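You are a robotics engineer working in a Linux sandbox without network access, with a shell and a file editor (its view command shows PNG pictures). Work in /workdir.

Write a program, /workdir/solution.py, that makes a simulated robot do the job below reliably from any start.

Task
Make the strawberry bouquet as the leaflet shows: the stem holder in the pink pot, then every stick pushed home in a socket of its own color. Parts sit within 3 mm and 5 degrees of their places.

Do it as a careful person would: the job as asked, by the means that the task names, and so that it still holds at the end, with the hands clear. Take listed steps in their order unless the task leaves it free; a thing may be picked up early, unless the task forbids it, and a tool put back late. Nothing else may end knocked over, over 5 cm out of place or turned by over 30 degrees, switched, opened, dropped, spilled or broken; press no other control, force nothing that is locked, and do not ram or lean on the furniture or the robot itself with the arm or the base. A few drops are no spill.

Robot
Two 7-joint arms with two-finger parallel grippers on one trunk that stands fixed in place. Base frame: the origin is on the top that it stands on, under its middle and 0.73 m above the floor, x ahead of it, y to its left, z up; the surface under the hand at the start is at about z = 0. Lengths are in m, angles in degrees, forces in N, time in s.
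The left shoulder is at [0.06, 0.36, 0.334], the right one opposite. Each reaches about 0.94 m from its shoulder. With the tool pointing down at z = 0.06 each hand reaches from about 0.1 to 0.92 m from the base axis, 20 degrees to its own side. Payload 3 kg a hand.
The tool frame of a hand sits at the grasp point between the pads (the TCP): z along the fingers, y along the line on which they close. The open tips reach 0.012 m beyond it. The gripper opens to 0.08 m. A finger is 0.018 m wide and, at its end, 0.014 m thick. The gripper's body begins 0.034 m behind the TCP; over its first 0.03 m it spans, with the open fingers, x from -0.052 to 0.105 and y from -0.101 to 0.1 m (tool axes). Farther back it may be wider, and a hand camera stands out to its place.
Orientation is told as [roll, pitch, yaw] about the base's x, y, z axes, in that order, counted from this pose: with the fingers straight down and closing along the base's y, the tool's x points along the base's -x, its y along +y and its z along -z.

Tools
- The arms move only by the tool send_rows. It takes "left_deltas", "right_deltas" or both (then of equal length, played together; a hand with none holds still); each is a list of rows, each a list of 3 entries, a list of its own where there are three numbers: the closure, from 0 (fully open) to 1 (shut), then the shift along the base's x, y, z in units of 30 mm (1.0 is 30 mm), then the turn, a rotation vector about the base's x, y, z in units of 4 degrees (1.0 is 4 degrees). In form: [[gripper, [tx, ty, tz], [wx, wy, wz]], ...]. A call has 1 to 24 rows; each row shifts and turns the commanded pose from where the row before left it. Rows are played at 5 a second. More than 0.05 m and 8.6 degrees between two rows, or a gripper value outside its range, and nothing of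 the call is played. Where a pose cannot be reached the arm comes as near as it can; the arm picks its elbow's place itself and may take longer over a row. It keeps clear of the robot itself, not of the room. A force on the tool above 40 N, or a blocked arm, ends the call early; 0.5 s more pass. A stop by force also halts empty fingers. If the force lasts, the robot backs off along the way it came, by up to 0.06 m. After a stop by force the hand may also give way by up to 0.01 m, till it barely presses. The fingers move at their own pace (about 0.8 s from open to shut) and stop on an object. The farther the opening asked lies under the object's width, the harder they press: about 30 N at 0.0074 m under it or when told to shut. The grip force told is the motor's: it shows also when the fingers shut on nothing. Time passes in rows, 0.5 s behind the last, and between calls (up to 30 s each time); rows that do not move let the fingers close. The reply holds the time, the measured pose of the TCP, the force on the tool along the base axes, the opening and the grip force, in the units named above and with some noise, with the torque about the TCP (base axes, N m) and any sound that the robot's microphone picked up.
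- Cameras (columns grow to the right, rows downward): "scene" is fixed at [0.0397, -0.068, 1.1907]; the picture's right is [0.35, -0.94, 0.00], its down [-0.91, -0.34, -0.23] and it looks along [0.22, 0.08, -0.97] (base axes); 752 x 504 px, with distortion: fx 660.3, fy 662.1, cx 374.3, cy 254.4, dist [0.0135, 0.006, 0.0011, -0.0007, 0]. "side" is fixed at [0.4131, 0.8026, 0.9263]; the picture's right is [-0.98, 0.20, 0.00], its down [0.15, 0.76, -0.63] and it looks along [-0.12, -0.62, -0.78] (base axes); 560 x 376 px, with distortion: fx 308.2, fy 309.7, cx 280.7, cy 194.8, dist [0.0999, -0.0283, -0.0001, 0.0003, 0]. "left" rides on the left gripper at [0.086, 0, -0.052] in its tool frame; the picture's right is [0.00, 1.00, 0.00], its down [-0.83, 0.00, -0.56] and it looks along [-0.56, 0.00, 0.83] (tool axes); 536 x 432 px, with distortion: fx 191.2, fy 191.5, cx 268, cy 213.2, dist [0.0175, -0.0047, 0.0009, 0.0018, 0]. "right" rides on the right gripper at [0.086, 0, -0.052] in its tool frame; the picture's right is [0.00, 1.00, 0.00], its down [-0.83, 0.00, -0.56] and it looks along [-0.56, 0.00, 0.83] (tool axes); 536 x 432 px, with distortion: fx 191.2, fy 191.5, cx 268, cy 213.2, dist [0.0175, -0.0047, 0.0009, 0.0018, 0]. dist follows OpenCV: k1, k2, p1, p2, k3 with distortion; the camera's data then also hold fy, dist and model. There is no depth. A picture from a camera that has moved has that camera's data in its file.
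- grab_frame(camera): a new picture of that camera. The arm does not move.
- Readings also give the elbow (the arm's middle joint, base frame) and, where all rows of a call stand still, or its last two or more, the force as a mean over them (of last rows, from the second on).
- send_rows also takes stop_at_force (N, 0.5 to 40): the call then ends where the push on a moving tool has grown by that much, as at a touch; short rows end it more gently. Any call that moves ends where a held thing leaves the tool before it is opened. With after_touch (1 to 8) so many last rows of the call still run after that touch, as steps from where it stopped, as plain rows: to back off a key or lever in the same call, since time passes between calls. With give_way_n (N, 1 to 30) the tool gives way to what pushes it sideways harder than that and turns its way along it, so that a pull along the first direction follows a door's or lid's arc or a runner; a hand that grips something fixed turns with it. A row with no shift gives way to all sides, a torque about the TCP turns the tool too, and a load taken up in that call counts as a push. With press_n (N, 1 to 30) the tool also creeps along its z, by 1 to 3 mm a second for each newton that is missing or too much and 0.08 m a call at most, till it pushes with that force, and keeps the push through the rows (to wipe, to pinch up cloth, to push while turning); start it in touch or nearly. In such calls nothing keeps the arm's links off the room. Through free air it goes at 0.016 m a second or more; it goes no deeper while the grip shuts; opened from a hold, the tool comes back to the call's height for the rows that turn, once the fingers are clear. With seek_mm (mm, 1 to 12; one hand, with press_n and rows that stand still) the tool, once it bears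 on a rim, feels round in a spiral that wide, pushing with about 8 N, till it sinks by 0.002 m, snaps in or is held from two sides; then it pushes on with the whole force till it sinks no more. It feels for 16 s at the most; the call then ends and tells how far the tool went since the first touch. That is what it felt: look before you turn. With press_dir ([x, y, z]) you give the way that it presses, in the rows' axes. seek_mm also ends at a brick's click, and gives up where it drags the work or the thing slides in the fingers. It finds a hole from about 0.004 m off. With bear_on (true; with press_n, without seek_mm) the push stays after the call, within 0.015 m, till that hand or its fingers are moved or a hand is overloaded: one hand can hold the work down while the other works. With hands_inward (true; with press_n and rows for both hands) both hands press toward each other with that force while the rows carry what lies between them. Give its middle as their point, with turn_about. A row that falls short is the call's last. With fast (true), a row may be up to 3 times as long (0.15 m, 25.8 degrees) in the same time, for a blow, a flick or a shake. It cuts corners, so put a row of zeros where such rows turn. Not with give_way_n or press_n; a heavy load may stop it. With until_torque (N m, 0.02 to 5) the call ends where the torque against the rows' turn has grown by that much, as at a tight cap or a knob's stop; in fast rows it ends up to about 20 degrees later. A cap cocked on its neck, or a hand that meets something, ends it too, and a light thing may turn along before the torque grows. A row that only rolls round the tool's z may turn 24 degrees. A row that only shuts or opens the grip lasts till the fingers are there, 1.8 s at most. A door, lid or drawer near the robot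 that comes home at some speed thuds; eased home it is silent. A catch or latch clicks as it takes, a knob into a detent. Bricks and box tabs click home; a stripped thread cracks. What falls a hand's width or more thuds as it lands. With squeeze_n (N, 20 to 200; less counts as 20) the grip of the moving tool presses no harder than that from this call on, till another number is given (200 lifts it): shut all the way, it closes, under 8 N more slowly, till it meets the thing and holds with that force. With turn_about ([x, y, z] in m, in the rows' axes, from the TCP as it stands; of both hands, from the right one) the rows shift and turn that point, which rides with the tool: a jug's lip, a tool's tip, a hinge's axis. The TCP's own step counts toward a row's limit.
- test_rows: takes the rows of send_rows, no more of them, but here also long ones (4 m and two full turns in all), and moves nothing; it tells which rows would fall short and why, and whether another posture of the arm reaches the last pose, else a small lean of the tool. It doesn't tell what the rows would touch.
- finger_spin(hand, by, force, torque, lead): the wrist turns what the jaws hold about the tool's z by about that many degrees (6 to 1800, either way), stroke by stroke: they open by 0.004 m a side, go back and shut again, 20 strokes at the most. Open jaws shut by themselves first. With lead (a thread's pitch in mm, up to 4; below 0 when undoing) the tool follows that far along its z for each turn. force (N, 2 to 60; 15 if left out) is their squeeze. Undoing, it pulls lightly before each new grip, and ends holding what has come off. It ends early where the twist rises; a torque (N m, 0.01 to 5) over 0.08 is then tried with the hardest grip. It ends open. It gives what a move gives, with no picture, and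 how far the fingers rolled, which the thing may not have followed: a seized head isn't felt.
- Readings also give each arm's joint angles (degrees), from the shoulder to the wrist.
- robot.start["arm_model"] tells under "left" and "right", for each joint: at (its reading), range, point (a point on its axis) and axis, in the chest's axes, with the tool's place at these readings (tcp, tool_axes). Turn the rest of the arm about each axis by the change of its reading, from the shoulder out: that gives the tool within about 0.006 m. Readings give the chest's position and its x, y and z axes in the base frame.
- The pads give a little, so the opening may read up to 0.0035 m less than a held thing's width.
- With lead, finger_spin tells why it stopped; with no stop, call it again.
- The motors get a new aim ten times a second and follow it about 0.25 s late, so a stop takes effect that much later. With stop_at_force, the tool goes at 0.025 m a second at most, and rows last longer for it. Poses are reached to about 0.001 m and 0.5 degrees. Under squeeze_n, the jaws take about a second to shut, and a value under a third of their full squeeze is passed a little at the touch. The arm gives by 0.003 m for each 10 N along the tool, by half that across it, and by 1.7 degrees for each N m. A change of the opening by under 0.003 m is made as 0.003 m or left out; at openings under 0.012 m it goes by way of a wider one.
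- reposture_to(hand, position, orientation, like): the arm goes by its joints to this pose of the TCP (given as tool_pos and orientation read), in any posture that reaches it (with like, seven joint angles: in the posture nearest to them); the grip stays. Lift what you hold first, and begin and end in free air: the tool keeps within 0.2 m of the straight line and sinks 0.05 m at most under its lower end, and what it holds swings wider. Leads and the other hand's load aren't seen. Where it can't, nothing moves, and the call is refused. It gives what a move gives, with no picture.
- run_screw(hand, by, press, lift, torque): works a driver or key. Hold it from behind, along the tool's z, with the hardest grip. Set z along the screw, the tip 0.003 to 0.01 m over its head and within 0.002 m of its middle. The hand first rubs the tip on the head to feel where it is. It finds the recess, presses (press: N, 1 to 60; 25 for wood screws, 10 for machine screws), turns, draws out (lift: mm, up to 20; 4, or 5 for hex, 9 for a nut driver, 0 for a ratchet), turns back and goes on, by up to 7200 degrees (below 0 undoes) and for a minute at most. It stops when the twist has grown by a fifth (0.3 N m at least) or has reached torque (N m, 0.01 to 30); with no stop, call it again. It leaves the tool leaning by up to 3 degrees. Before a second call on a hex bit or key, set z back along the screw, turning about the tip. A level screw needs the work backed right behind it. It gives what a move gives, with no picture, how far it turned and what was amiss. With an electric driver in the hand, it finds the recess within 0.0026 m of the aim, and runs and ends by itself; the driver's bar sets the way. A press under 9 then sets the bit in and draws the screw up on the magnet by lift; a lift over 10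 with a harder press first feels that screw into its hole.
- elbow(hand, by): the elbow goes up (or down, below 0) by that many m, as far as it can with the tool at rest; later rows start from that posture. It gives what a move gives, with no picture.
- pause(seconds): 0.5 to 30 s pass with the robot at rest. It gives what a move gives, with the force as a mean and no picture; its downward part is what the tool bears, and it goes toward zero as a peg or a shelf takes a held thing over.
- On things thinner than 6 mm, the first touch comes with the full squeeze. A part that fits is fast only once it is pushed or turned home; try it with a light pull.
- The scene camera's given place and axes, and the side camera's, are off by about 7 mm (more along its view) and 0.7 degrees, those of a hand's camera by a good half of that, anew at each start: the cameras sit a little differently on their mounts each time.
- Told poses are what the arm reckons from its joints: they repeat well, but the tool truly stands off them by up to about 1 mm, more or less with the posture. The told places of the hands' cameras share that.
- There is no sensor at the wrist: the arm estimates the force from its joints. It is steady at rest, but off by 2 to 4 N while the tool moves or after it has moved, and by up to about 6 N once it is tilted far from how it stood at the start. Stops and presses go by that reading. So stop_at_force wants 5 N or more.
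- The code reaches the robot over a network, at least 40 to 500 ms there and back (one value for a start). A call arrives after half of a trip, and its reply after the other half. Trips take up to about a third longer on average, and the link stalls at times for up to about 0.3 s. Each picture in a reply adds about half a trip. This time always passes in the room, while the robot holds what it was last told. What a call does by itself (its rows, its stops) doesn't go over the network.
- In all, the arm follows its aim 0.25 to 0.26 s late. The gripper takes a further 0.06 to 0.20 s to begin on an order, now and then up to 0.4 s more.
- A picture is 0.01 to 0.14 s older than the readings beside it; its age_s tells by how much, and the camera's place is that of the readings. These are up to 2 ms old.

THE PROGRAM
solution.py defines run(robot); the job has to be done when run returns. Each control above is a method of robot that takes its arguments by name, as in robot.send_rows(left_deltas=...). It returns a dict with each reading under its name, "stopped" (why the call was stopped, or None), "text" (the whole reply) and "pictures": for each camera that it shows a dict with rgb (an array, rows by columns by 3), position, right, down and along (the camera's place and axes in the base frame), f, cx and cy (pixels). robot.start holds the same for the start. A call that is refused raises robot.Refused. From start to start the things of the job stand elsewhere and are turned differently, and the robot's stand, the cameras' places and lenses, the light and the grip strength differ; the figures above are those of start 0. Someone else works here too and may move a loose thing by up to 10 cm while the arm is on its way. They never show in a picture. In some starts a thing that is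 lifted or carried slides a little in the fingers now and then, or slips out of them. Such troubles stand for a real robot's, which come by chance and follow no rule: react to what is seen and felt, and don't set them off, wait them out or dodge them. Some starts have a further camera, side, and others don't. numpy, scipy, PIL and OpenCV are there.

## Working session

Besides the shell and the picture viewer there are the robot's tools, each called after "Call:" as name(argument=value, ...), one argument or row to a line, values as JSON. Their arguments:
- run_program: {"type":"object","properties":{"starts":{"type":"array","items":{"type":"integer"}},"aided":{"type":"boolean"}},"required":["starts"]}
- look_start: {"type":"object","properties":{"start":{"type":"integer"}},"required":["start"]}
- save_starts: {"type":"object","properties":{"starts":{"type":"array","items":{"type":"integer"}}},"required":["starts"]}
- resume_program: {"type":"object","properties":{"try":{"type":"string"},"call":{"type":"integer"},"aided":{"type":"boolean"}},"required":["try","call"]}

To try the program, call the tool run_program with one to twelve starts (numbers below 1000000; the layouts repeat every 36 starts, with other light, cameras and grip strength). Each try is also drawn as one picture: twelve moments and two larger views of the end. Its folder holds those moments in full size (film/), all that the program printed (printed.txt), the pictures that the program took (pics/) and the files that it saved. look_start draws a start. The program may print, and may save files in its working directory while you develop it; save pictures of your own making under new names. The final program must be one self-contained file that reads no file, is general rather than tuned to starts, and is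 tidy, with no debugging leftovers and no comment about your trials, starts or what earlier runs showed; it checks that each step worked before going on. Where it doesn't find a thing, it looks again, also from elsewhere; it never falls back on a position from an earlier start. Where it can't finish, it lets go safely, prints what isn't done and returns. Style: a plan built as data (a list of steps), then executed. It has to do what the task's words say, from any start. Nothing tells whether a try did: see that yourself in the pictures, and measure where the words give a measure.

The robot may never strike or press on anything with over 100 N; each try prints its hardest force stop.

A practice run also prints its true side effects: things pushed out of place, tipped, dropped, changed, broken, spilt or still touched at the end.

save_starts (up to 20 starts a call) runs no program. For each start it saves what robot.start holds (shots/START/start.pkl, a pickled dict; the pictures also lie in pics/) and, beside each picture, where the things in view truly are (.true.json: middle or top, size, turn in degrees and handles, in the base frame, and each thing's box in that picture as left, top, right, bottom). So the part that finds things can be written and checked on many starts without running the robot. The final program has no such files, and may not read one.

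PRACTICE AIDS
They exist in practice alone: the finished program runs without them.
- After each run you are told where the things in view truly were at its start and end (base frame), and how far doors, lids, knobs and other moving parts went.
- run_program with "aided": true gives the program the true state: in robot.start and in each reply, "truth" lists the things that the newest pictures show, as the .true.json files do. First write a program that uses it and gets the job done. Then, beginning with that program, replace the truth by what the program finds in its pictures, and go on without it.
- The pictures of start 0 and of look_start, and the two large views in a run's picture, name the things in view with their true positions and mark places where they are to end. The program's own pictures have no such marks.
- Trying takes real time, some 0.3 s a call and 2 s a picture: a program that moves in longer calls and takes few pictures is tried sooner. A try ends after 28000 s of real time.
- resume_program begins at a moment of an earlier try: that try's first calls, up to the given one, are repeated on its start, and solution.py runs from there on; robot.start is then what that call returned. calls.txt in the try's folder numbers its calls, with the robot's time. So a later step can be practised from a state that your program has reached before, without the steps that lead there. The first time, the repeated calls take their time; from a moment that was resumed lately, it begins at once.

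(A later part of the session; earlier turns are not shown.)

Call:
run_program(
  starts=[187,191,192,193,194,195,199,200,202,209],
)

```text
start 187: the program ran to its end; ended at 1357 s after 730 calls; force stops 0; side effects: none; picture: runs/036_start187/film.png
truly, at the start (base frame, m): pink pot middle [0.247, -0.028, 0.038], turned 83.0 degrees; stem holder middle [0.429, 0.085, 0.028], turned -90.0 degrees; gold strawberry skewer middle [0.329, -0.341, 0.077], turned 121.0 degrees; white strawberry skewer middle [0.27, -0.28, 0.077], turned 175.0 degrees; white strawberry skewer middle [0.216, -0.278, 0.022], turned -155.0 degrees; white strawberry skewer middle [0.272, -0.401, 0.077], turned -60.0 degrees; white strawberry skewer middle [0.323, -0.227, 0.022], turned 128.0 degrees; pink strawberry skewer middle [0.259, 0.289, 0.063], turned -116.0 degrees; pink strawberry skewer middle [0.258, 0.231, 0.063], turned -100.0 degrees; pink strawberry skewer middle [0.256, 0.168, 0.063], turned 145.0 degrees; pink strawberry skewer middle [0.252, 0.108, 0.063], turned -8.0 degrees; pink strawberry skewer middle [0.319, 0.288, 0.063], turned 128.0 degrees; pink strawberry skewer middle [0.316, 0.226, 0.063], turned -132.0 degrees; pink strawberry skewer middle [0.314, 0.168, 0.063], turned -86.0 degrees; pink strawberry skewer middle [0.311, 0.106, 0.063], turned -117.0 degrees; chocolate heart pick middle [0.231, -0.216, 0.006], turned -174.0 degrees
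truly, at the end (base frame, m): pink pot middle [0.247, -0.028, 0.038], turned 83.0 degrees; stem holder middle [0.247, -0.028, 0.078], turned -60.0 degrees; gold strawberry skewer middle [0.248, -0.026, 0.15], turned 165.0 degrees; white strawberry skewer middle [0.207, -0.017, 0.124], turned 115.0 degrees; white strawberry skewer middle [0.258, 0.012, 0.124], turned -125.0 degrees; white strawberry skewer middle [0.287, -0.038, 0.124], turned -91.0 degrees; white strawberry skewer middle [0.236, -0.068, 0.124], turned 129.0 degrees; pink strawberry skewer middle [0.29, 0.028, 0.106], turned -156.0 degrees; pink strawberry skewer middle [0.238, 0.042, 0.106], turned -156.0 degrees; pink strawberry skewer middle [0.177, -0.037, 0.106], turned 82.0 degrees; pink strawberry skewer middle [0.204, -0.082, 0.106], turned -118.0 degrees; pink strawberry skewer middle [0.191, 0.016, 0.106], turned -120.0 degrees; pink strawberry skewer middle [0.302, -0.071, 0.106], turned 139.0 degrees; pink strawberry skewer middle [0.316, -0.019, 0.106], turned -116.0 degrees; pink strawberry skewer middle [0.256, -0.097, 0.106], turned 129.0 degrees; chocolate heart pick middle [0.298, 0.002, 0.129], turned -61.0 degrees
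e hands.
Another way is needed: the stick has turned in the fingers.
Setback: the right hand did not get hold.
Another way is needed: the stick is not where it was between the hands.
Another way is needed: the stick has slid in the fingers.
Another way is needed: the stick has turned in the fingers.
t 1356 cpu 104 calls 730 pics 174 mem 243

start 191: the program ran to its end; ended at 1601 s after 942 calls; force stops 0; side effects: none; picture: runs/036_start191/film.png
truly, at the start (base frame, m): pink pot middle [0.262, -0.047, 0.038], turned 87.0 degrees; stem holder middle [0.459, 0.106, 0.028], turned -90.0 degrees; gold strawberry skewer middle [0.329, -0.29, 0.077], turned 121.0 degrees; white strawberry skewer middle [0.275, -0.16, 0.023], turned -178.0 degrees; white strawberry skewer middle [0.195, -0.225, 0.022], turned 30.0 degrees; white strawberry skewer middle [0.272, -0.351, 0.077], turned -60.0 degrees; white strawberry skewer middle [0.33, -0.229, 0.077], turned 124.0 degrees; pink strawberry skewer middle [0.27, 0.33, 0.063], turned -114.0 degrees; pink strawberry skewer middle [0.27, 0.27, 0.063], turned -98.0 degrees; pink strawberry skewer middle [0.248, 0.085, 0.023], turned -99.0 degrees; pink strawberry skewer middle [0.23, 0.243, 0.05], turned 115.0 degrees; pink strawberry skewer middle [0.33, 0.331, 0.063], turned 131.0 degrees; pink strawberry skewer middle [0.33, 0.269, 0.063], turned -129.0 degrees; pink strawberry skewer middle [0.351, 0.079, 0.023], turned -43.0 degrees; pink strawberry skewer middle [0.33, 0.15, 0.063], turned -115.0 degrees; chocolate heart pick middle [0.407, -0.121, 0.006], turned 138.0 degrees
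truly, at the end (base frame, m): pink pot middle [0.262, -0.047, 0.038], turned 87.0 degrees; stem holder middle [0.263, -0.047, 0.078], turned 180.0 degrees; gold strawberry skewer middle [0.266, -0.047, 0.15], turned 33.0 degrees; white strawberry skewer middle [0.234, -0.018, 0.124], turned -69.0 degrees; white strawberry skewer middle [0.292, -0.018, 0.124], turned -142.0 degrees; white strawberry skewer middle [0.292, -0.077, 0.124], turned -87.0 degrees; white strawberry skewer middle [0.234, -0.076, 0.124], turned -148.0 degrees; pink strawberry skewer middle [0.327, -0.021, 0.106], turned -75.0 degrees; pink strawberry skewer middle [0.327, -0.074, 0.106], turned -89.0 degrees; pink strawberry skewer middle [0.198, -0.074, 0.106], turned 134.0 degrees; pink strawberry skewer middle [0.235, -0.111, 0.106], turned -105.0 degrees; pink strawberry skewer middle [0.236, 0.018, 0.106], turned -109.0 degrees; pink strawberry skewer middle [0.289, -0.112, 0.106], turned -143.0 degrees; pink strawberry skewer middle [0.29, 0.017, 0.106], turned -75.0 degrees; pink strawberry skewer middle [0.198, -0.02, 0.106], turned -84.0 degrees; chocolate heart pick middle [0.262, -0.106, 0.129], turned -180.0 degrees
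rs.
Another way is needed: the right hand was held up (refused: it found no way there; nothing moved).
Another way is needed: the right hand was held up (refused: it found no way there; nothing moved).
Another way is needed: the right hand was held up (refused: it found no way there; nothing moved).
t 1601 cpu 153 calls 938 pics 224 mem 254

start 192: the program ran to its end; ended at 2303 s after 1175 calls; force stops 0; side effects: none; picture: runs/036_start192/film.png
truly, at the start (base frame, m): pink pot middle [0.29, -0.031, 0.038], turned 89.0 degrees; stem holder middle [0.44, 0.162, 0.028], turned -95.0 degrees; gold strawberry skewer middle [0.353, -0.292, 0.077], turned 126.0 degrees; white strawberry skewer middle [0.262, -0.259, 0.056], turned -173.0 degrees; white strawberry skewer middle [0.275, -0.145, 0.022], turned -88.0 degrees; white strawberry skewer middle [0.302, -0.359, 0.077], turned -55.0 degrees; white strawberry skewer middle [0.493, 0.051, 0.021], turned 20.0 degrees; pink strawberry skewer middle [0.473, 0.584, 0.02], turned 156.0 degrees; pink strawberry skewer middle [0.272, 0.271, 0.063], turned -98.0 degrees; pink strawberry skewer middle [0.221, 0.146, 0.023], turned -169.0 degrees; pink strawberry skewer middle [0.243, 0.07, 0.023], turned -64.0 degrees; pink strawberry skewer middle [0.33, 0.331, 0.063], turned 131.0 degrees; pink strawberry skewer middle [0.33, 0.269, 0.063], turned -129.0 degrees; pink strawberry skewer middle [0.33, 0.211, 0.063], turned -84.0 degrees; pink strawberry skewer middle [0.398, 0.159, 0.043], turned -53.0 degrees; chocolate heart pick middle [0.36, -0.35, 0.084], turned 98.0 degrees
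truly, at the end (base frame, m): pink pot middle [0.29, -0.031, 0.038], turned 89.0 degrees; stem holder middle [0.29, -0.031, 0.078], turned 134.0 degrees; gold strawberry skewer middle [0.292, -0.033, 0.15], turned -15.0 degrees; white strawberry skewer middle [0.248, -0.03, 0.124], turned -143.0 degrees; white strawberry skewer middle [0.291, 0.01, 0.124], turned 66.0 degrees; white strawberry skewer middle [0.491, 0.881, 0.021], turned -163.0 degrees; white strawberry skewer middle [0.331, -0.032, 0.124], turned 30.0 degrees; pink strawberry skewer middle [0.473, 0.584, 0.02], turned 156.0 degrees; pink strawberry skewer middle [0.272, 0.271, 0.063], turned -98.0 degrees; pink strawberry skewer middle [0.221, 0.146, 0.023], turned -169.0 degrees; pink strawberry skewer middle [0.243, 0.07, 0.023], turned -64.0 degrees; pink strawberry skewer middle [0.33, 0.331, 0.063], turned 131.0 degrees; pink strawberry skewer middle [0.33, 0.269, 0.063], turned -129.0 degrees; pink strawberry skewer middle [0.33, 0.211, 0.063], turned -84.0 degrees; pink strawberry skewer middle [0.469, -0.486, 0.02], turned -140.0 degrees; chocolate heart pick middle [0.36, -0.35, 0.084], turned 98.0 degrees
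back: the next thing is not in sight.
Setback: the next thing is not in sight.
Setback: the next thing is not in sight.
Not done: 1 of the sockets for a white strawberry are empty.
Not done: 4 of the sockets for a chocolate heart are empty.
Not done: 8 of the sockets for a pink strawberry are empty.
t 2303 cpu 302 calls 1175 pics 403 mem 258

start 193: the program ran to its end; ended at 2909 s after 1580 calls; force stops 1, the hardest at 40 N; side effects: none; picture: runs/036_start193/film.png
truly, at the start (base frame, m): pink pot middle [0.331, -0.04, 0.038], turned -90.0 degrees; stem holder middle [0.449, 0.11, 0.028], turned -90.0 degrees; gold strawberry skewer middle [0.334, -0.297, 0.077], turned 119.0 degrees; white strawberry skewer middle [0.208, -0.195, 0.022], turned 32.0 degrees; white strawberry skewer middle [0.275, -0.295, 0.077], turned 16.0 degrees; white strawberry skewer middle [0.275, -0.355, 0.077], turned -63.0 degrees; white strawberry skewer middle [0.309, -0.188, 0.026], turned 173.0 degrees; pink strawberry skewer middle [0.27, 0.329, 0.063], turned -114.0 degrees; pink strawberry skewer middle [0.27, 0.269, 0.063], turned -98.0 degrees; pink strawberry skewer middle [0.27, 0.21, 0.063], turned 148.0 degrees; pink strawberry skewer middle [0.22, 0.11, 0.023], turned -105.0 degrees; pink strawberry skewer middle [0.465, 0.386, 0.023], turned 92.0 degrees; pink strawberry skewer middle [0.351, 0.267, 0.064], turned 40.0 degrees; pink strawberry skewer middle [0.331, 0.209, 0.063], turned -84.0 degrees; pink strawberry skewer middle [0.354, 0.084, 0.021], turned 145.0 degrees; chocolate heart pick middle [0.333, -0.354, 0.084], turned 90.0 degrees
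truly, at the end (base frame, m): pink pot middle [0.331, -0.04, 0.038], turned -90.0 degrees; stem holder middle [0.331, -0.04, 0.078], turned 165.0 degrees; gold strawberry skewer middle [0.334, -0.041, 0.15], turned -14.0 degrees; white strawberry skewer middle [0.367, -0.019, 0.124], turned 175.0 degrees; white strawberry skewer middle [0.295, -0.061, 0.124], turned 144.0 degrees; white strawberry skewer middle [0.352, -0.076, 0.124], turned 113.0 degrees; white strawberry skewer middle [0.31, -0.004, 0.124], turned 112.0 degrees; pink strawberry skewer middle [0.262, -0.049, 0.106], turned -61.0 degrees; pink strawberry skewer middle [0.34, -0.11, 0.106], turned 3.0 degrees; pink strawberry skewer middle [0.4, -0.031, 0.106], turned -60.0 degrees; pink strawberry skewer middle [0.374, 0.015, 0.106], turned 109.0 degrees; pink strawberry skewer middle [0.276, 0.003, 0.106], turned -133.0 degrees; pink strawberry skewer middle [0.387, -0.083, 0.106], turned 93.0 degrees; pink strawberry skewer middle [0.289, -0.095, 0.106], turned -156.0 degrees; pink strawberry skewer middle [0.322, 0.03, 0.106], turned -141.0 degrees; chocolate heart pick middle [0.274, -0.025, 0.129], turned 76.0 degrees
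fingers.
Another way is needed: the stick has turned in the fingers.
Another way is needed: the stick has slid in the fingers.
Another way is needed: the stick has slid in the fingers.
Another way is needed: the stick has slid in the fingers.
Another way is needed: the stick has slid in the fingers.
t 2909 cpu 269 calls 1578 pics 425 mem 267

start 194: the program ran to its end; ended at 1591 s after 911 calls; force stops 0; side effects: none; picture: runs/036_start194/film.png
truly, at the start (base frame, m): pink pot middle [0.259, -0.035, 0.038], turned 23.0 degrees; stem holder middle [0.455, 0.076, 0.028], turned -87.0 degrees; gold strawberry skewer middle [0.323, -0.328, 0.077], turned 124.0 degrees; white strawberry skewer middle [0.26, -0.271, 0.077], turned 179.0 degrees; white strawberry skewer middle [0.264, -0.331, 0.077], turned 22.0 degrees; white strawberry skewer middle [0.315, -0.184, 0.022], turned 110.0 degrees; white strawberry skewer middle [0.32, -0.266, 0.077], turned 127.0 degrees; pink strawberry skewer middle [0.42, 0.608, 0.012], turned -2.0 degrees; pink strawberry skewer middle [0.272, 0.271, 0.063], turned -98.0 degrees; pink strawberry skewer middle [0.378, 0.37, 0.02], turned -160.0 degrees; pink strawberry skewer middle [0.358, 0.089, 0.018], turned 62.0 degrees; pink strawberry skewer middle [0.33, 0.331, 0.063], turned 131.0 degrees; pink strawberry skewer middle [0.417, 0.23, 0.022], turned -168.0 degrees; pink strawberry skewer middle [0.33, 0.211, 0.063], turned -84.0 degrees; pink strawberry skewer middle [0.42, 0.102, 0.022], turned -75.0 degrees; chocolate heart pick middle [0.238, -0.162, 0.006], turned 79.0 degrees
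truly, at the end (base frame, m): pink pot middle [0.259, -0.035, 0.038], turned 23.0 degrees; stem holder middle [0.258, -0.034, 0.078], turned 127.0 degrees; gold strawberry skewer middle [0.255, -0.034, 0.15], turned 113.0 degrees; white strawberry skewer middle [0.253, -0.075, 0.124], turned 54.0 degrees; white strawberry skewer middle [0.299, -0.04, 0.124], turned 4.0 degrees; white strawberry skewer middle [0.264, 0.007, 0.124], turned 119.0 degrees; white strawberry skewer middle [0.217, -0.028, 0.124], turned -43.0 degrees; pink strawberry skewer middle [0.276, -0.102, 0.106], turned 162.0 degrees; pink strawberry skewer middle [0.198, 0.002, 0.106], turned -126.0 degrees; pink strawberry skewer middle [0.294, 0.027, 0.106], turned -98.0 degrees; pink strawberry skewer middle [0.326, -0.017, 0.106], turned 93.0 degrees; pink strawberry skewer middle [0.241, 0.034, 0.106], turned 5.0 degrees; pink strawberry skewer middle [0.222, -0.094, 0.106], turned -14.0 degrees; pink strawberry skewer middle [0.191, -0.052, 0.106], turned 122.0 degrees; pink strawberry skewer middle [0.318, -0.07, 0.106], turned -4.0 degrees; chocolate heart pick middle [0.223, 0.013, 0.129], turned -142.0 degrees
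ket.
Another way is needed: the left hand was held up (refused: it found no way there; nothing moved).
Another way is needed: the right hand was held up (refused: it found no way there; nothing moved).
Another way is needed: the right hand was held up (refused: it found no way there; nothing moved).
t 1591 cpu 118 calls 908 pics 209 mem 256

start 195: the program ran to its end; ended at 1552 s after 741 calls; force stops 0; side effects: none; picture: runs/036_start195/film.png
truly, at the start (base frame, m): pink pot middle [0.331, -0.04, 0.038], turned -90.0 degrees; stem holder middle [0.455, 0.108, 0.028], turned -90.0 degrees; gold strawberry skewer middle [0.199, -0.254, 0.02], turned 165.0 degrees; white strawberry skewer middle [0.234, -0.16, 0.022], turned 136.0 degrees; white strawberry skewer middle [0.275, -0.298, 0.077], turned 20.0 degrees; white strawberry skewer middle [0.28, -0.358, 0.077], turned -59.0 degrees; white strawberry skewer middle [0.486, 0.005, 0.025], turned 29.0 degrees; pink strawberry skewer middle [0.266, 0.341, 0.063], turned -109.0 degrees; pink strawberry skewer middle [0.274, 0.283, 0.063], turned -92.0 degrees; pink strawberry skewer middle [0.229, 0.031, 0.023], turned 5.0 degrees; pink strawberry skewer middle [0.283, 0.161, 0.063], turned 0.0 degrees; pink strawberry skewer middle [0.326, 0.348, 0.063], turned 136.0 degrees; pink strawberry skewer middle [0.485, 0.59, 0.02], turned -3.0 degrees; pink strawberry skewer middle [0.337, 0.229, 0.063], turned -79.0 degrees; pink strawberry skewer middle [0.332, 0.08, 0.023], turned -106.0 degrees; chocolate heart pick middle [0.338, -0.353, 0.084], turned 94.0 degrees
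truly, at the end (base frame, m): pink pot middle [0.331, -0.04, 0.038], turned -90.0 degrees; stem holder middle [0.33, -0.04, 0.078], turned 82.0 degrees; gold strawberry skewer middle [0.328, -0.038, 0.15], turned 67.0 degrees; white strawberry skewer middle [0.363, -0.015, 0.124], turned 31.0 degrees; white strawberry skewer middle [0.355, -0.073, 0.124], turned -90.0 degrees; white strawberry skewer middle [0.297, -0.064, 0.124], turned -69.0 degrees; white strawberry skewer middle [0.305, -0.006, 0.124], turned -142.0 degrees; pink strawberry skewer middle [0.312, 0.028, 0.106], turned 13.0 degrees; pink strawberry skewer middle [0.366, 0.02, 0.106], turned 49.0 degrees; pink strawberry skewer middle [0.294, -0.1, 0.106], turned -54.0 degrees; pink strawberry skewer middle [0.27, -0.004, 0.106], turned 86.0 degrees; pink strawberry skewer middle [0.262, -0.057, 0.106], turned -35.0 degrees; pink strawberry skewer middle [0.39, -0.076, 0.106], turned -49.0 degrees; pink strawberry skewer middle [0.397, -0.023, 0.106], turned -52.0 degrees; pink strawberry skewer middle [0.347, -0.108, 0.106], turned 60.0 degrees; chocolate heart pick middle [0.321, -0.098, 0.129], turned -9.0 degrees
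clear way.
Another way is needed: the stick has slid in the fingers.
Another way is needed: the stick has slid in the fingers.
Another way is needed: the stick has slid in the fingers.
Another way is needed: the stick has slid in the fingers.
Another way is needed: the stick has slid in the fingers.
t 1552 cpu 133 calls 740 pics 177 mem 258

start 199: the program ran to its end; ended at 4434 s after 2139 calls; force stops 0; side effects: none; picture: runs/036_start199/film.png
truly, at the start (base frame, m): pink pot middle [0.233, -0.001, 0.038], turned -172.0 degrees; stem holder middle [0.398, 0.152, 0.028], turned -89.0 degrees; gold strawberry skewer middle [0.279, -0.24, 0.077], turned 121.0 degrees; white strawberry skewer middle [0.172, -0.153, 0.022], turned 159.0 degrees; white strawberry skewer middle [0.22, -0.241, 0.077], turned 18.0 degrees; white strawberry skewer middle [0.222, -0.301, 0.077], turned -60.0 degrees; white strawberry skewer middle [0.453, 0.019, 0.021], turned 9.0 degrees; pink strawberry skewer middle [0.23, 0.381, 0.063], turned -118.0 degrees; pink strawberry skewer middle [0.227, 0.321, 0.063], turned -96.0 degrees; pink strawberry skewer middle [0.22, 0.251, 0.052], turned 124.0 degrees; pink strawberry skewer middle [0.196, 0.139, 0.023], turned -117.0 degrees; pink strawberry skewer middle [0.29, 0.378, 0.063], turned 127.0 degrees; pink strawberry skewer middle [0.286, 0.317, 0.063], turned -133.0 degrees; pink strawberry skewer middle [0.282, 0.259, 0.063], turned -88.0 degrees; pink strawberry skewer middle [0.545, 0.284, 0.02], turned 107.0 degrees; chocolate heart pick middle [0.281, -0.298, 0.084], turned 92.0 degrees
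truly, at the end (base frame, m): pink pot middle [0.233, -0.001, 0.038], turned -172.0 degrees; stem holder middle [0.234, -0.001, 0.078], turned 99.0 degrees; gold strawberry skewer middle [0.236, 0.0, 0.15], turned -47.0 degrees; white strawberry skewer middle [0.2, 0.024, 0.124], turned -144.0 degrees; white strawberry skewer middle [0.267, -0.025, 0.124], turned -94.0 degrees; white strawberry skewer middle [0.209, -0.034, 0.124], turned -9.0 degrees; white strawberry skewer middle [0.258, 0.032, 0.124], turned -105.0 degrees; pink strawberry skewer middle [0.293, 0.035, 0.106], turned -28.0 degrees; pink strawberry skewer middle [0.174, -0.037, 0.106], turned -2.0 degrees; pink strawberry skewer middle [0.166, 0.016, 0.106], turned -91.0 degrees; pink strawberry skewer middle [0.217, -0.069, 0.106], turned -60.0 degrees; pink strawberry skewer middle [0.27, -0.061, 0.106], turned -66.0 degrees; pink strawberry skewer middle [0.301, -0.018, 0.106], turned -93.0 degrees; pink strawberry skewer middle [0.251, 0.067, 0.106], turned 83.0 degrees; pink strawberry skewer middle [0.198, 0.059, 0.106], turned 60.0 degrees; chocolate heart pick middle [0.292, 0.008, 0.129], turned 98.0 degrees
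y is needed: the stick cannot be made out between the hands.
Another way is needed: the stick has turned in the fingers.
Another way is needed: the stick has turned in the fingers.
Another way is needed: the stick has turned in the fingers.
Another way is needed: the stick has turned in the fingers.
t 4434 cpu 461 calls 2040 pics 532 mem 274

start 200: the program ran to its end; ended at 1419 s after 809 calls; force stops 0; side effects: none; picture: runs/036_start200/film.png
truly, at the start (base frame, m): pink pot middle [0.337, -0.038, 0.038], turned -94.0 degrees; stem holder middle [0.449, 0.11, 0.028], turned -90.0 degrees; gold strawberry skewer middle [0.329, -0.291, 0.077], turned 121.0 degrees; white strawberry skewer middle [0.27, -0.23, 0.077], turned 175.0 degrees; white strawberry skewer middle [0.27, -0.29, 0.077], turned 18.0 degrees; white strawberry skewer middle [0.3, -0.149, 0.022], turned -75.0 degrees; white strawberry skewer middle [0.33, -0.229, 0.077], turned 124.0 degrees; pink strawberry skewer middle [0.27, 0.33, 0.063], turned -114.0 degrees; pink strawberry skewer middle [0.272, 0.271, 0.063], turned -98.0 degrees; pink strawberry skewer middle [0.287, 0.08, 0.023], turned -110.0 degrees; pink strawberry skewer middle [0.202, 0.147, 0.026], turned -27.0 degrees; pink strawberry skewer middle [0.33, 0.331, 0.063], turned 131.0 degrees; pink strawberry skewer middle [0.374, 0.278, 0.023], turned 171.0 degrees; pink strawberry skewer middle [0.33, 0.211, 0.063], turned -84.0 degrees; pink strawberry skewer middle [0.368, 0.157, 0.027], turned 103.0 degrees; chocolate heart pick middle [0.222, -0.175, 0.006], turned 89.0 degrees
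truly, at the end (base frame, m): pink pot middle [0.337, -0.038, 0.038], turned -94.0 degrees; stem holder middle [0.337, -0.037, 0.078], turned 172.0 degrees; gold strawberry skewer middle [0.337, -0.039, 0.15], turned 115.0 degrees; white strawberry skewer middle [0.362, -0.07, 0.124], turned -50.0 degrees; white strawberry skewer middle [0.304, -0.062, 0.124], turned -35.0 degrees; white strawberry skewer middle [0.312, -0.004, 0.124], turned -12.0 degrees; white strawberry skewer middle [0.37, -0.012, 0.124], turned -45.0 degrees; pink strawberry skewer middle [0.372, 0.024, 0.106], turned -57.0 degrees; pink strawberry skewer middle [0.277, -0.001, 0.106], turned 146.0 degrees; pink strawberry skewer middle [0.302, -0.097, 0.106], turned -134.0 degrees; pink strawberry skewer middle [0.27, -0.055, 0.106], turned 112.0 degrees; pink strawberry skewer middle [0.405, -0.019, 0.106], turned 140.0 degrees; pink strawberry skewer middle [0.32, 0.031, 0.106], turned -169.0 degrees; pink strawberry skewer middle [0.397, -0.072, 0.106], turned -82.0 degrees; pink strawberry skewer middle [0.354, -0.104, 0.106], turned -60.0 degrees; chocolate heart pick middle [0.396, -0.045, 0.129], turned -98.0 degrees
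and has no clear way.
Setback: the right hand has lost its load.
Another way is needed: the stick has turned in the fingers.
Another way is needed: the stick has turned in the fingers.
Another way is needed: the stick has slid in the fingers.
Another way is needed: the stick has slid in the fingers.
t 1418 cpu 152 calls 809 pics 200 mem 254

start 202: the program ran to its end; ended at 2207 s after 1267 calls; force stops 0; side effects: none; picture: runs/036_start202/film.png
truly, at the start (base frame, m): pink pot middle [0.316, -0.097, 0.038], turned -90.0 degrees; stem holder middle [0.449, 0.06, 0.028], turned -90.0 degrees; gold strawberry skewer middle [0.209, -0.382, 0.02], turned 5.0 degrees; white strawberry skewer middle [0.309, -0.226, 0.022], turned 128.0 degrees; white strawberry skewer middle [0.27, -0.341, 0.077], turned 18.0 degrees; white strawberry skewer middle [0.272, -0.401, 0.077], turned -60.0 degrees; white strawberry skewer middle [0.33, -0.279, 0.077], turned 124.0 degrees; pink strawberry skewer middle [0.27, 0.279, 0.063], turned -114.0 degrees; pink strawberry skewer middle [0.272, 0.221, 0.063], turned -98.0 degrees; pink strawberry skewer middle [0.517, 0.252, 0.023], turned -63.0 degrees; pink strawberry skewer middle [0.339, 0.006, 0.022], turned 5.0 degrees; pink strawberry skewer middle [0.371, 0.324, 0.023], turned 43.0 degrees; pink strawberry skewer middle [0.408, 0.183, 0.023], turned -18.0 degrees; pink strawberry skewer middle [0.33, 0.161, 0.063], turned -84.0 degrees; pink strawberry skewer middle [0.317, 0.016, 0.012], turned -87.0 degrees; chocolate heart pick middle [0.221, -0.229, 0.006], turned 108.0 degrees
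truly, at the end (base frame, m): pink pot middle [0.316, -0.097, 0.038], turned -90.0 degrees; stem holder middle [0.316, -0.098, 0.078], turned 91.0 degrees; gold strawberry skewer middle [0.163, -0.387, 0.02], turned -51.0 degrees; white strawberry skewer middle [0.286, -0.068, 0.124], turned -29.0 degrees; white strawberry skewer middle [0.345, -0.126, 0.124], turned -74.0 degrees; white strawberry skewer middle [0.345, -0.068, 0.124], turned 119.0 degrees; white strawberry skewer middle [0.286, -0.127, 0.124], turned -20.0 degrees; pink strawberry skewer middle [0.27, 0.279, 0.063], turned -114.0 degrees; pink strawberry skewer middle [0.272, 0.221, 0.063], turned -98.0 degrees; pink strawberry skewer middle [0.517, 0.252, 0.023], turned -63.0 degrees; pink strawberry skewer middle [0.339, 0.006, 0.022], turned 5.0 degrees; pink strawberry skewer middle [0.371, 0.324, 0.023], turned 43.0 degrees; pink strawberry skewer middle [0.408, 0.183, 0.023], turned -18.0 degrees; pink strawberry skewer middle [0.33, 0.161, 0.063], turned -84.0 degrees; pink strawberry skewer middle [0.317, 0.016, 0.012], turned -87.0 degrees; chocolate heart pick middle [0.226, -0.179, 0.006], turned 100.0 degrees
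ers.
Setback: the stick is not seen standing in its socket.
Not done: 1 of the sockets for a gold strawberry are empty.
Not done: 1 of the sockets for a white strawberry are empty.
Not done: 4 of the sockets for a chocolate heart are empty.
Not done: 8 of the sockets for a pink strawberry are empty.
t 2207 cpu 412 calls 1267 pics 450 mem 271

start 209: the program ran to its end; ended at 1758 s after 947 calls; force stops 0; side effects: none; picture: runs/036_start209/film.png
truly, at the start (base frame, m): pink pot middle [0.313, -0.056, 0.038], turned -106.0 degrees; stem holder middle [0.449, 0.11, 0.028], turned -90.0 degrees; gold strawberry skewer middle [0.329, -0.29, 0.077], turned 121.0 degrees; white strawberry skewer middle [0.24, -0.187, 0.022], turned 136.0 degrees; white strawberry skewer middle [0.27, -0.291, 0.077], turned 18.0 degrees; white strawberry skewer middle [0.272, -0.351, 0.077], turned -60.0 degrees; white strawberry skewer middle [0.33, -0.229, 0.077], turned 124.0 degrees; pink strawberry skewer middle [0.321, 0.28, 0.056], turned 136.0 degrees; pink strawberry skewer middle [0.482, 0.193, 0.023], turned -94.0 degrees; pink strawberry skewer middle [0.27, 0.211, 0.063], turned 148.0 degrees; pink strawberry skewer middle [0.272, 0.149, 0.063], turned -6.0 degrees; pink strawberry skewer middle [0.594, 0.358, 0.022], turned -70.0 degrees; pink strawberry skewer middle [0.33, 0.269, 0.063], turned -129.0 degrees; pink strawberry skewer middle [0.331, 0.212, 0.063], turned -80.0 degrees; pink strawberry skewer middle [0.218, 0.081, 0.023], turned -121.0 degrees; chocolate heart pick middle [0.22, -0.293, 0.006], turned -173.0 degrees
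truly, at the end (base frame, m): pink pot middle [0.313, -0.056, 0.038], turned -106.0 degrees; stem holder middle [0.312, -0.056, 0.078], turned 142.0 degrees; gold strawberry skewer middle [0.309, -0.054, 0.15], turned 173.0 degrees; white strawberry skewer middle [0.307, -0.015, 0.124], turned -106.0 degrees; white strawberry skewer middle [0.317, -0.097, 0.124], turned -87.0 degrees; white strawberry skewer middle [0.353, -0.051, 0.124], turned -104.0 degrees; white strawberry skewer middle [0.271, -0.061, 0.124], turned -44.0 degrees; pink strawberry skewer middle [0.293, -0.123, 0.106], turned 29.0 degrees; pink strawberry skewer middle [0.373, -0.022, 0.106], turned 107.0 degrees; pink strawberry skewer middle [0.278, 0.006, 0.106], turned -134.0 degrees; pink strawberry skewer middle [0.346, -0.117, 0.106], turned 10.0 degrees; pink strawberry skewer middle [0.331, 0.011, 0.106], turned 5.0 degrees; pink strawberry skewer middle [0.244, -0.037, 0.106], turned -16.0 degrees; pink strawberry skewer middle [0.251, -0.09, 0.106], turned 116.0 degrees; pink strawberry skewer middle [0.379, -0.075, 0.106], turned 103.0 degrees; chocolate heart pick middle [0.265, -0.019, 0.129], turned 51.0 degrees
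ned in the fingers.
Another way is needed: the stick has turned in the fingers.
Setback: the right hand has lost its load.
Another way is needed: the stick has turned in the fingers.
Another way is needed: the stick has turned in the fingers.
Another way is needed: the stick has slid in the fingers.
t 1758 cpu 243 calls 947 pics 239 mem 260
```

```bash
cd /workdir; grep -v "see#.* pot \|see#.* holder " runs/036_start192/log.txt | cut -c1-160 | awk '/not in sight/{n++} n<2' | tail -62
```

```text
1721     hold#331 was 0.08 ev 0.46 [.34,.72,.81] dtip [15.3,-2.2,2.6] TIP
Another way is needed: the stick has slid in the fingers.
1727     hold#332 was 0.09 ev 0.51 [.34,.86,.82] at [5.8,0.2,7.5] tip [-6.1,-16.7,119.6]  dtip [6.1,-21.3,1.2] TIP
1727   INSERT left 4 cost 0.0 call 896
1730     hold#333 was 0.45 ev 0.45 [.31,.73,.73] dtip [-0.6,-0.4,0.4] 
1734     touch short 6.7
Setback: the stick met something on its way to the socket.
Setback: the left hand has lost its load.
1823 SURVEY pics 335-348 sticks 16 loose 7 planted 1 seated True
1823   PICK left white [.299,-.242,.046] set [55,90,180,0,2,0,9] cost 3.8 exit 1 call 949
1844     see#349 white  ev 0.62 [.49,.9,.5] d [-0.3,0.6,-1.0] 1deg 
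1850     shut 2.6 of 4.0 grips 39.9 0.1
1873     across#350 white NOT SEEN ev 0.01 [.13,.06,.78] d [0.1,0.0,-0.1] 0deg eye [-.14,.19,-.03] 
1887     across#351 white NOT SEEN ev 0.00 [.04,.04,.6] d [-0.1,0.0,0.1] 0deg eye [.07,-.24,.01] 
Another way is needed: the stick cannot be made out between the hands.
1911     across#352 white  ev 0.30 [.57,.17,.77] d [-1.3,4.2,2.9] 6deg eye [-.13,.15,-.09] 
1922     see#353 white  ev 0.62 [.61,.63,.86] d [-3.1,-1.4,0.7] 1deg 
1922   TAKE right white [.481,.035,.304] set [0,10,180,0,4,0,8] cost 0.8 exit None call 985
1930     shut 33.1 of 35.0 grips 21.6 18.1
1940     hold#354 was 0.41 ev 0.61 [.47,.88,.86] at [0.6,-0.4,4.8] tip [24.3,-0.7,116.3]  dtip [16.4,0.7,-0.2] TIP
1940   INSERT right 3 cost 0.1 call 993
1954     hold#355 was 0.43 ev 0.47 [.28,.85,.8] dtip [-1.8,0.5,0.3] 
1958     hold#356 was 0.41 ev 0.47 [.27,.87,.78] dtip [-1.6,0.6,0.2] 
1958     off [0.1,0.2,5.5] ang 0.3
1962     touch short 6.7
1967     stands#357 True ev 0.74 [.7,.81,.82] lean 2.1  
1967   PICK left white [.236,-.128,.016] set [81,-104,-62,3,3,1,8] cost 5.9 exit 1 call 1007
1984     see#358 white  ev 0.69 [.61,.86,.84] d [0.1,0.3,-0.2] 0deg 
1987     see#359 white  ev 0.68 [.58,.87,.81] d [-0.1,0.2,0.0] 0deg 
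1992     shut 2.9 of 4.0 grips 31.0 0.0
2009     across#360 white  ev 0.54 [.56,.49,.69] d [-0.8,-0.6,0.9] 1deg eye [.2,-.14,-.04] 
2018     see#361 white  ev 0.58 [.62,.5,.84] d [0.6,-1.4,0.5] 1deg 
2018   TAKE right white [.355,-.052,.349] set [0,-10,150,0,4,0,8] cost 1.1 exit None call 1030
2026     shut 32.8 of 35.0 grips 21.3 17.3
2038     hold#362 was 0.32 ev 0.58 [.44,.87,.85] at [0.4,0.2,1.9] tip [-18.1,0.8,114.4]  dtip [-1.5,1.5,-0.8] TIP
2038   INSERT right 2 cost 0.0 call 1039
2043     hold#363 was 0.69 ev 0.68 [.64,.76,.79] dtip [-1.6,0.0,0.0] 
2047     hold#364 was 0.68 ev 0.70 [.66,.78,.79] dtip [-0.5,0.2,0.2] 
2047     off [-0.4,0.3,4.5] ang 0.3
2051     touch short 7.1
2056     stands#365 True ev 0.62 [.55,.75,.84] lean 2.8  
2056   PICK left white [.51,.012,.016] set [71,89,-105,-3,7,0,9] cost 5.7 exit 1 call 1049
2069     see#366 white  ev 0.42 [.17,.91,.5] d [-0.7,-0.4,0.1] 0deg 
2073     see#367 white  ev 0.41 [.16,.91,.5] d [-0.3,0.2,0.0] 0deg 
2078     shut 2.3 of 4.0 grips 40.1 0.0
2093     across#368 white  ev 0.28 [.43,.18,.5] d [176.2,1.2,41.7] 167deg eye [-.21,-.11,.01] 
Another way is needed: the stick has turned in the fingers.
2103     across#369 white  ev 0.55 [.57,.49,.53] d [-177.4,-0.3,-42.3] 167deg eye [.07,-.23,.01] 
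Another way is needed: the stick has turned in the fingers.
2116     across#370 white  ev 0.53 [.62,.33,.82] d [0.2,1.1,-3.3] 7deg eye [-.18,.15,-.12] 
2123     see#371 white  ev 0.52 [.51,.54,.85] d [-1.2,-1.2,-1.5] 7deg 
2123   TAKE right white [.393,-.113,.274] set [0,0,285,0,4,0,8] cost 0.8 exit None call 1077
2132     shut 32.2 of 35.0 grips 20.9 17.1
2145     hold#372 was 0.04 ev 0.60 [.5,.79,.85] at [-0.1,0.3,2.7] tip [-0.2,-1.1,116.7]  dtip [-15.6,5.1,1.4] TIP
2145   INSERT right 1 cost 0.3 call 1086
2149     hold#373 was 0.54 ev 0.56 [.47,.75,.84] dtip [-1.6,-0.3,0.2] 
2152     hold#374 was 0.49 ev 0.56 [.49,.7,.83] dtip [0.6,-0.7,-0.4] 
2152     off [0.7,-1.1,5.1] ang 0.3
2157     touch short 7.5
2163     stands#375 True ev 0.65 [.62,.72,.84] lean 2.4  
Setback: the next thing is not in sight.
2233 SURVEY pics 376-389 sticks 16 loose 4 planted 4 seated True
```

```bash
cd /workdir && grep -v "see#.* pot \|see#.* holder \|hold#" runs/036_start202/log.txt | cut -c1-160 | head -110
```

```text
51 SURVEY pics 1-14 sticks 17 loose 9 planted 0 seated False
51   PICK left holder [.449,.06,.0] set [0,0,0,0,0,0,0] cost 0.1 exit 1 call 38
74     shut 13.6 of 16.0 grips 27.1 0.1
88   SET DOWN [.316,-.096,.097] call 48
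92     touch short 6.3
97   PICK right white [.273,-.402,.119] set [0,40,210,0,4,0,8] cost 1.0 exit 1 call 53
129     see#18 white NOT SEEN ev 0.06 [.28,.1,.68] d [0.0,0.0,0.0] 0deg 
Setback: a thing is not where it was seen.
182 SURVEY pics 19-32 sticks 17 loose 9 planted 0 seated True
182   PICK left white [.328,-.277,.12] set [0,40,30,0,4,0,8] cost 1.5 exit 1 call 97
220     see#33 white  ev 0.52 [.4,.77,.85] d [0.0,1.1,0.3] 0deg 
226     shut 33.0 of 35.0 grips 20.6 0.1
238   SET DOWN [.392,.438,.02] call 108
243     touch short 6.4
301 SURVEY pics 34-47 sticks 17 loose 10 planted 0 seated True
301   PICK left white [.27,-.341,.12] set [0,40,0,0,4,0,8] cost 1.8 exit 1 call 149
333     see#48 white  ev 0.49 [.36,.77,.84] d [0.6,0.5,0.8] 0deg 
339     shut 30.8 of 35.0 grips 21.5 0.0
354   SET DOWN [.439,.403,.021] call 162
359     touch short 4.9
414 SURVEY pics 49-62 sticks 17 loose 11 planted 0 seated True
414   PICK right white [.273,-.402,.12] set [0,40,270,0,4,0,8] cost 1.2 exit 1 call 203
442     see#63 white  ev 0.31 [.11,.71,.7] d [0.6,1.9,-1.1] 1deg 
448     shut 30.8 of 35.0 grips 0.1 21.3
461   SET DOWN [.441,-.456,.022] call 212
466     touch short 3.2
520 SURVEY pics 64-77 sticks 17 loose 12 planted 0 seated True
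520 DRAG left gold [.212,-.425,.016] by [-.009,.12,.0] z [-.43,-.25,-.87] cost 12.6 call 253
547     see#78 gold  ev 0.67 [.57,.88,.73] d [-0.7,0.1,-0.5] 1deg 
618 SURVEY pics 79-92 sticks 16 loose 11 planted 0 seated True
618   PICK left gold [.147,-.428,.013] set [89,100,-164,7,9,1,7] cost 10.4 exit 1 call 305
641     see#93 gold  ev 0.61 [.49,.85,.5] d [-1.3,0.2,1.6] 1deg 
644     see#94 gold  ev 0.57 [.45,.81,.5] d [-0.2,-0.8,-0.1] 0deg 
Another way is needed: the left hand was held up (refused: out of reach).
648   PICK left gold [.147,-.428,.013] set [90,105,-153,14,8,-1,8] cost 14.6 exit 1 call 316
650     see#95 gold  ev 0.61 [.49,.86,.5] d [-1.1,0.4,1.0] 1deg 
653     see#96 gold  ev 0.53 [.47,.65,.5] d [-0.4,-0.2,0.6] 0deg 
657     shut 2.9 of 4.0 grips 27.3 0.1
660     touch short 64.2
Setback: a thing is caught where it lies.
721 SURVEY pics 97-110 sticks 15 loose 10 planted 0 seated True
Setback: the next thing is not in sight.
782 SURVEY pics 111-124 sticks 15 loose 10 planted 0 seated True
Setback: the next thing is not in sight.
837 SURVEY pics 125-138 sticks 15 loose 10 planted 0 seated True
Setback: the next thing is not in sight.
891 SURVEY pics 139-152 sticks 15 loose 10 planted 0 seated True
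Setback: the next thing is not in sight.
942 SURVEY pics 153-166 sticks 16 loose 11 planted 0 seated True
Setback: the next thing is not in sight.
996 SURVEY pics 167-180 sticks 15 loose 10 planted 0 seated True
Setback: the next thing is not in sight.
1052 SURVEY pics 181-194 sticks 15 loose 10 planted 0 seated True
Setback: the next thing is not in sight.
1112 SURVEY pics 195-208 sticks 15 loose 10 planted 0 seated True
Setback: the next thing is not in sight.
1164 SURVEY pics 209-222 sticks 16 loose 11 planted 0 seated True
Setback: the next thing is not in sight.
1220 SURVEY pics 223-236 sticks 15 loose 10 planted 0 seated True
Setback: the next thing is not in sight.
1276 SURVEY pics 237-250 sticks 15 loose 10 planted 0 seated True
Setback: the next thing is not in sight.
1330 SURVEY pics 251-264 sticks 15 loose 10 planted 0 seated True
Setback: the next thing is not in sight.
1383 SURVEY pics 265-278 sticks 15 loose 10 planted 0 seated True
Setback: the next thing is not in sight.
1435 SURVEY pics 279-292 sticks 15 loose 10 planted 0 seated True
Setback: the next thing is not in sight.
1490 SURVEY pics 293-306 sticks 15 loose 10 planted 0 seated True
Setback: the next thing is not in sight.
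1544 SURVEY pics 307-320 sticks 15 loose 10 planted 0 seated True
Setback: the next thing is not in sight.
1595 SURVEY pics 321-334 sticks 16 loose 11 planted 0 seated True
Setback: the next thing is not in sight.
1650 SURVEY pics 335-348 sticks 15 loose 10 planted 0 seated True
Setback: the next thing is not in sight.
1704 SURVEY pics 349-362 sticks 15 loose 10 planted 0 seated True
Setback: the next thing is not in sight.
1761 SURVEY pics 363-376 sticks 15 loose 10 planted 0 seated True
Setback: the next thing is not in sight.
1817 SURVEY pics 377-390 sticks 15 loose 10 planted 0 seated True
Setback: the next thing is not in sight.
1869 SURVEY pics 391-404 sticks 15 loose 10 planted 0 seated True
Setback: the next thing is not in sight.
1924 SURVEY pics 405-418 sticks 15 loose 10 planted 0 seated True
1924   PICK left white [.388,.447,.017] set [0,60,225,0,4,0,8] cost 2.7 exit 1 call 1124
1941     see#419 white  ev 0.85 [.82,.91,.85] d [0.5,-0.2,-0.2] 0deg 
1943     see#420 white  ev 0.76 [.69,.91,.83] d [0.5,-0.1,0.1] 0deg 
1948     shut 33.0 of 35.0 grips 20.8 0.0
1955   INSERT left 3 cost 0.0 call 1134
1965     off [0.0,0.4,5.4] ang 0.2
1968     touch short 7.6
1973     stands#424 True ev 0.50 [.39,.72,.7] lean 2.2  
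1973   PICK left white [.443,.403,.016] set [40,90,210,0,2,0,9] cost 3.5 exit 1 call 1146
1984     see#425 white  ev 0.68 [.58,.89,.5] d [0.0,0.2,-0.9] 0deg 
1990     shut 2.9 of 4.0 grips 27.7 0.0
2006     across#426 white  ev 0.37 [.41,.29,.65] d [1.2,0.3,-1.0] 0deg eye [-.13,.21,-.06] 
2013     see#427 white  ev 0.58 [.62,.5,.84] d [0.0,-0.3,0.6] 0deg 
2013   TAKE right white [.421,-.119,.375] set [0,0,195,0,4,0,8] cost 0.6 exit None call 1164
2021     shut 32.6 of 35.0 grips 22.0 16.8
2031   INSERT right 4 cost 0.1 call 1173
2041     off [0.1,-0.2,4.5] ang 0.0
2044     touch short 7.4
2049     stands#431 True ev 0.62 [.63,.61,.69] lean 3.1  
2049   PICK right white [.447,-.462,.016] set [55,90,210,0,2,0,9] cost 3.7 exit 1 call 1183
2056     see#432 white  ev 0.56 [.39,.9,.5] d [0.4,0.7,-0.1] 0deg 
2062     shut 2.9 of 4.0 grips 0.1 27.3
2077     across#433 white NOT SEEN ev 0.15 [.08,.29,.79] d [0.0,0.1,0.0] 0deg eye [.01,.23,.02] 
2085     across#434 white  ev 0.56 [.69,.3,.84] d [-0.5,1.6,-1.2] 1deg eye [-.17,.11,.0] 
2090     see#435 white  ev 0.67 [.73,.55,.85] d [0.7,0.1,0.2] 0deg 
```

```bash
cd /workdir && wc -l src/*.py solution.py && ls runs | tail -15 && cp -r src backup/src_ctx13
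```

```text
   160 src/a_geom.py
   174 src/b_arm.py
   186 src/c_things.py
   336 src/d_view.py
   272 src/e_find.py
   238 src/f_motion.py
   243 src/g_work.py
   556 src/h_plan.py
   433 src/i_job.py
  2739 solution.py
  5337 total
035_start149
035_start150
035_start153
035_start154
035_start172
036_start187
036_start191
036_start192
036_start193
036_start194
036_start195
036_start199
036_start200
036_start202
036_start209
```

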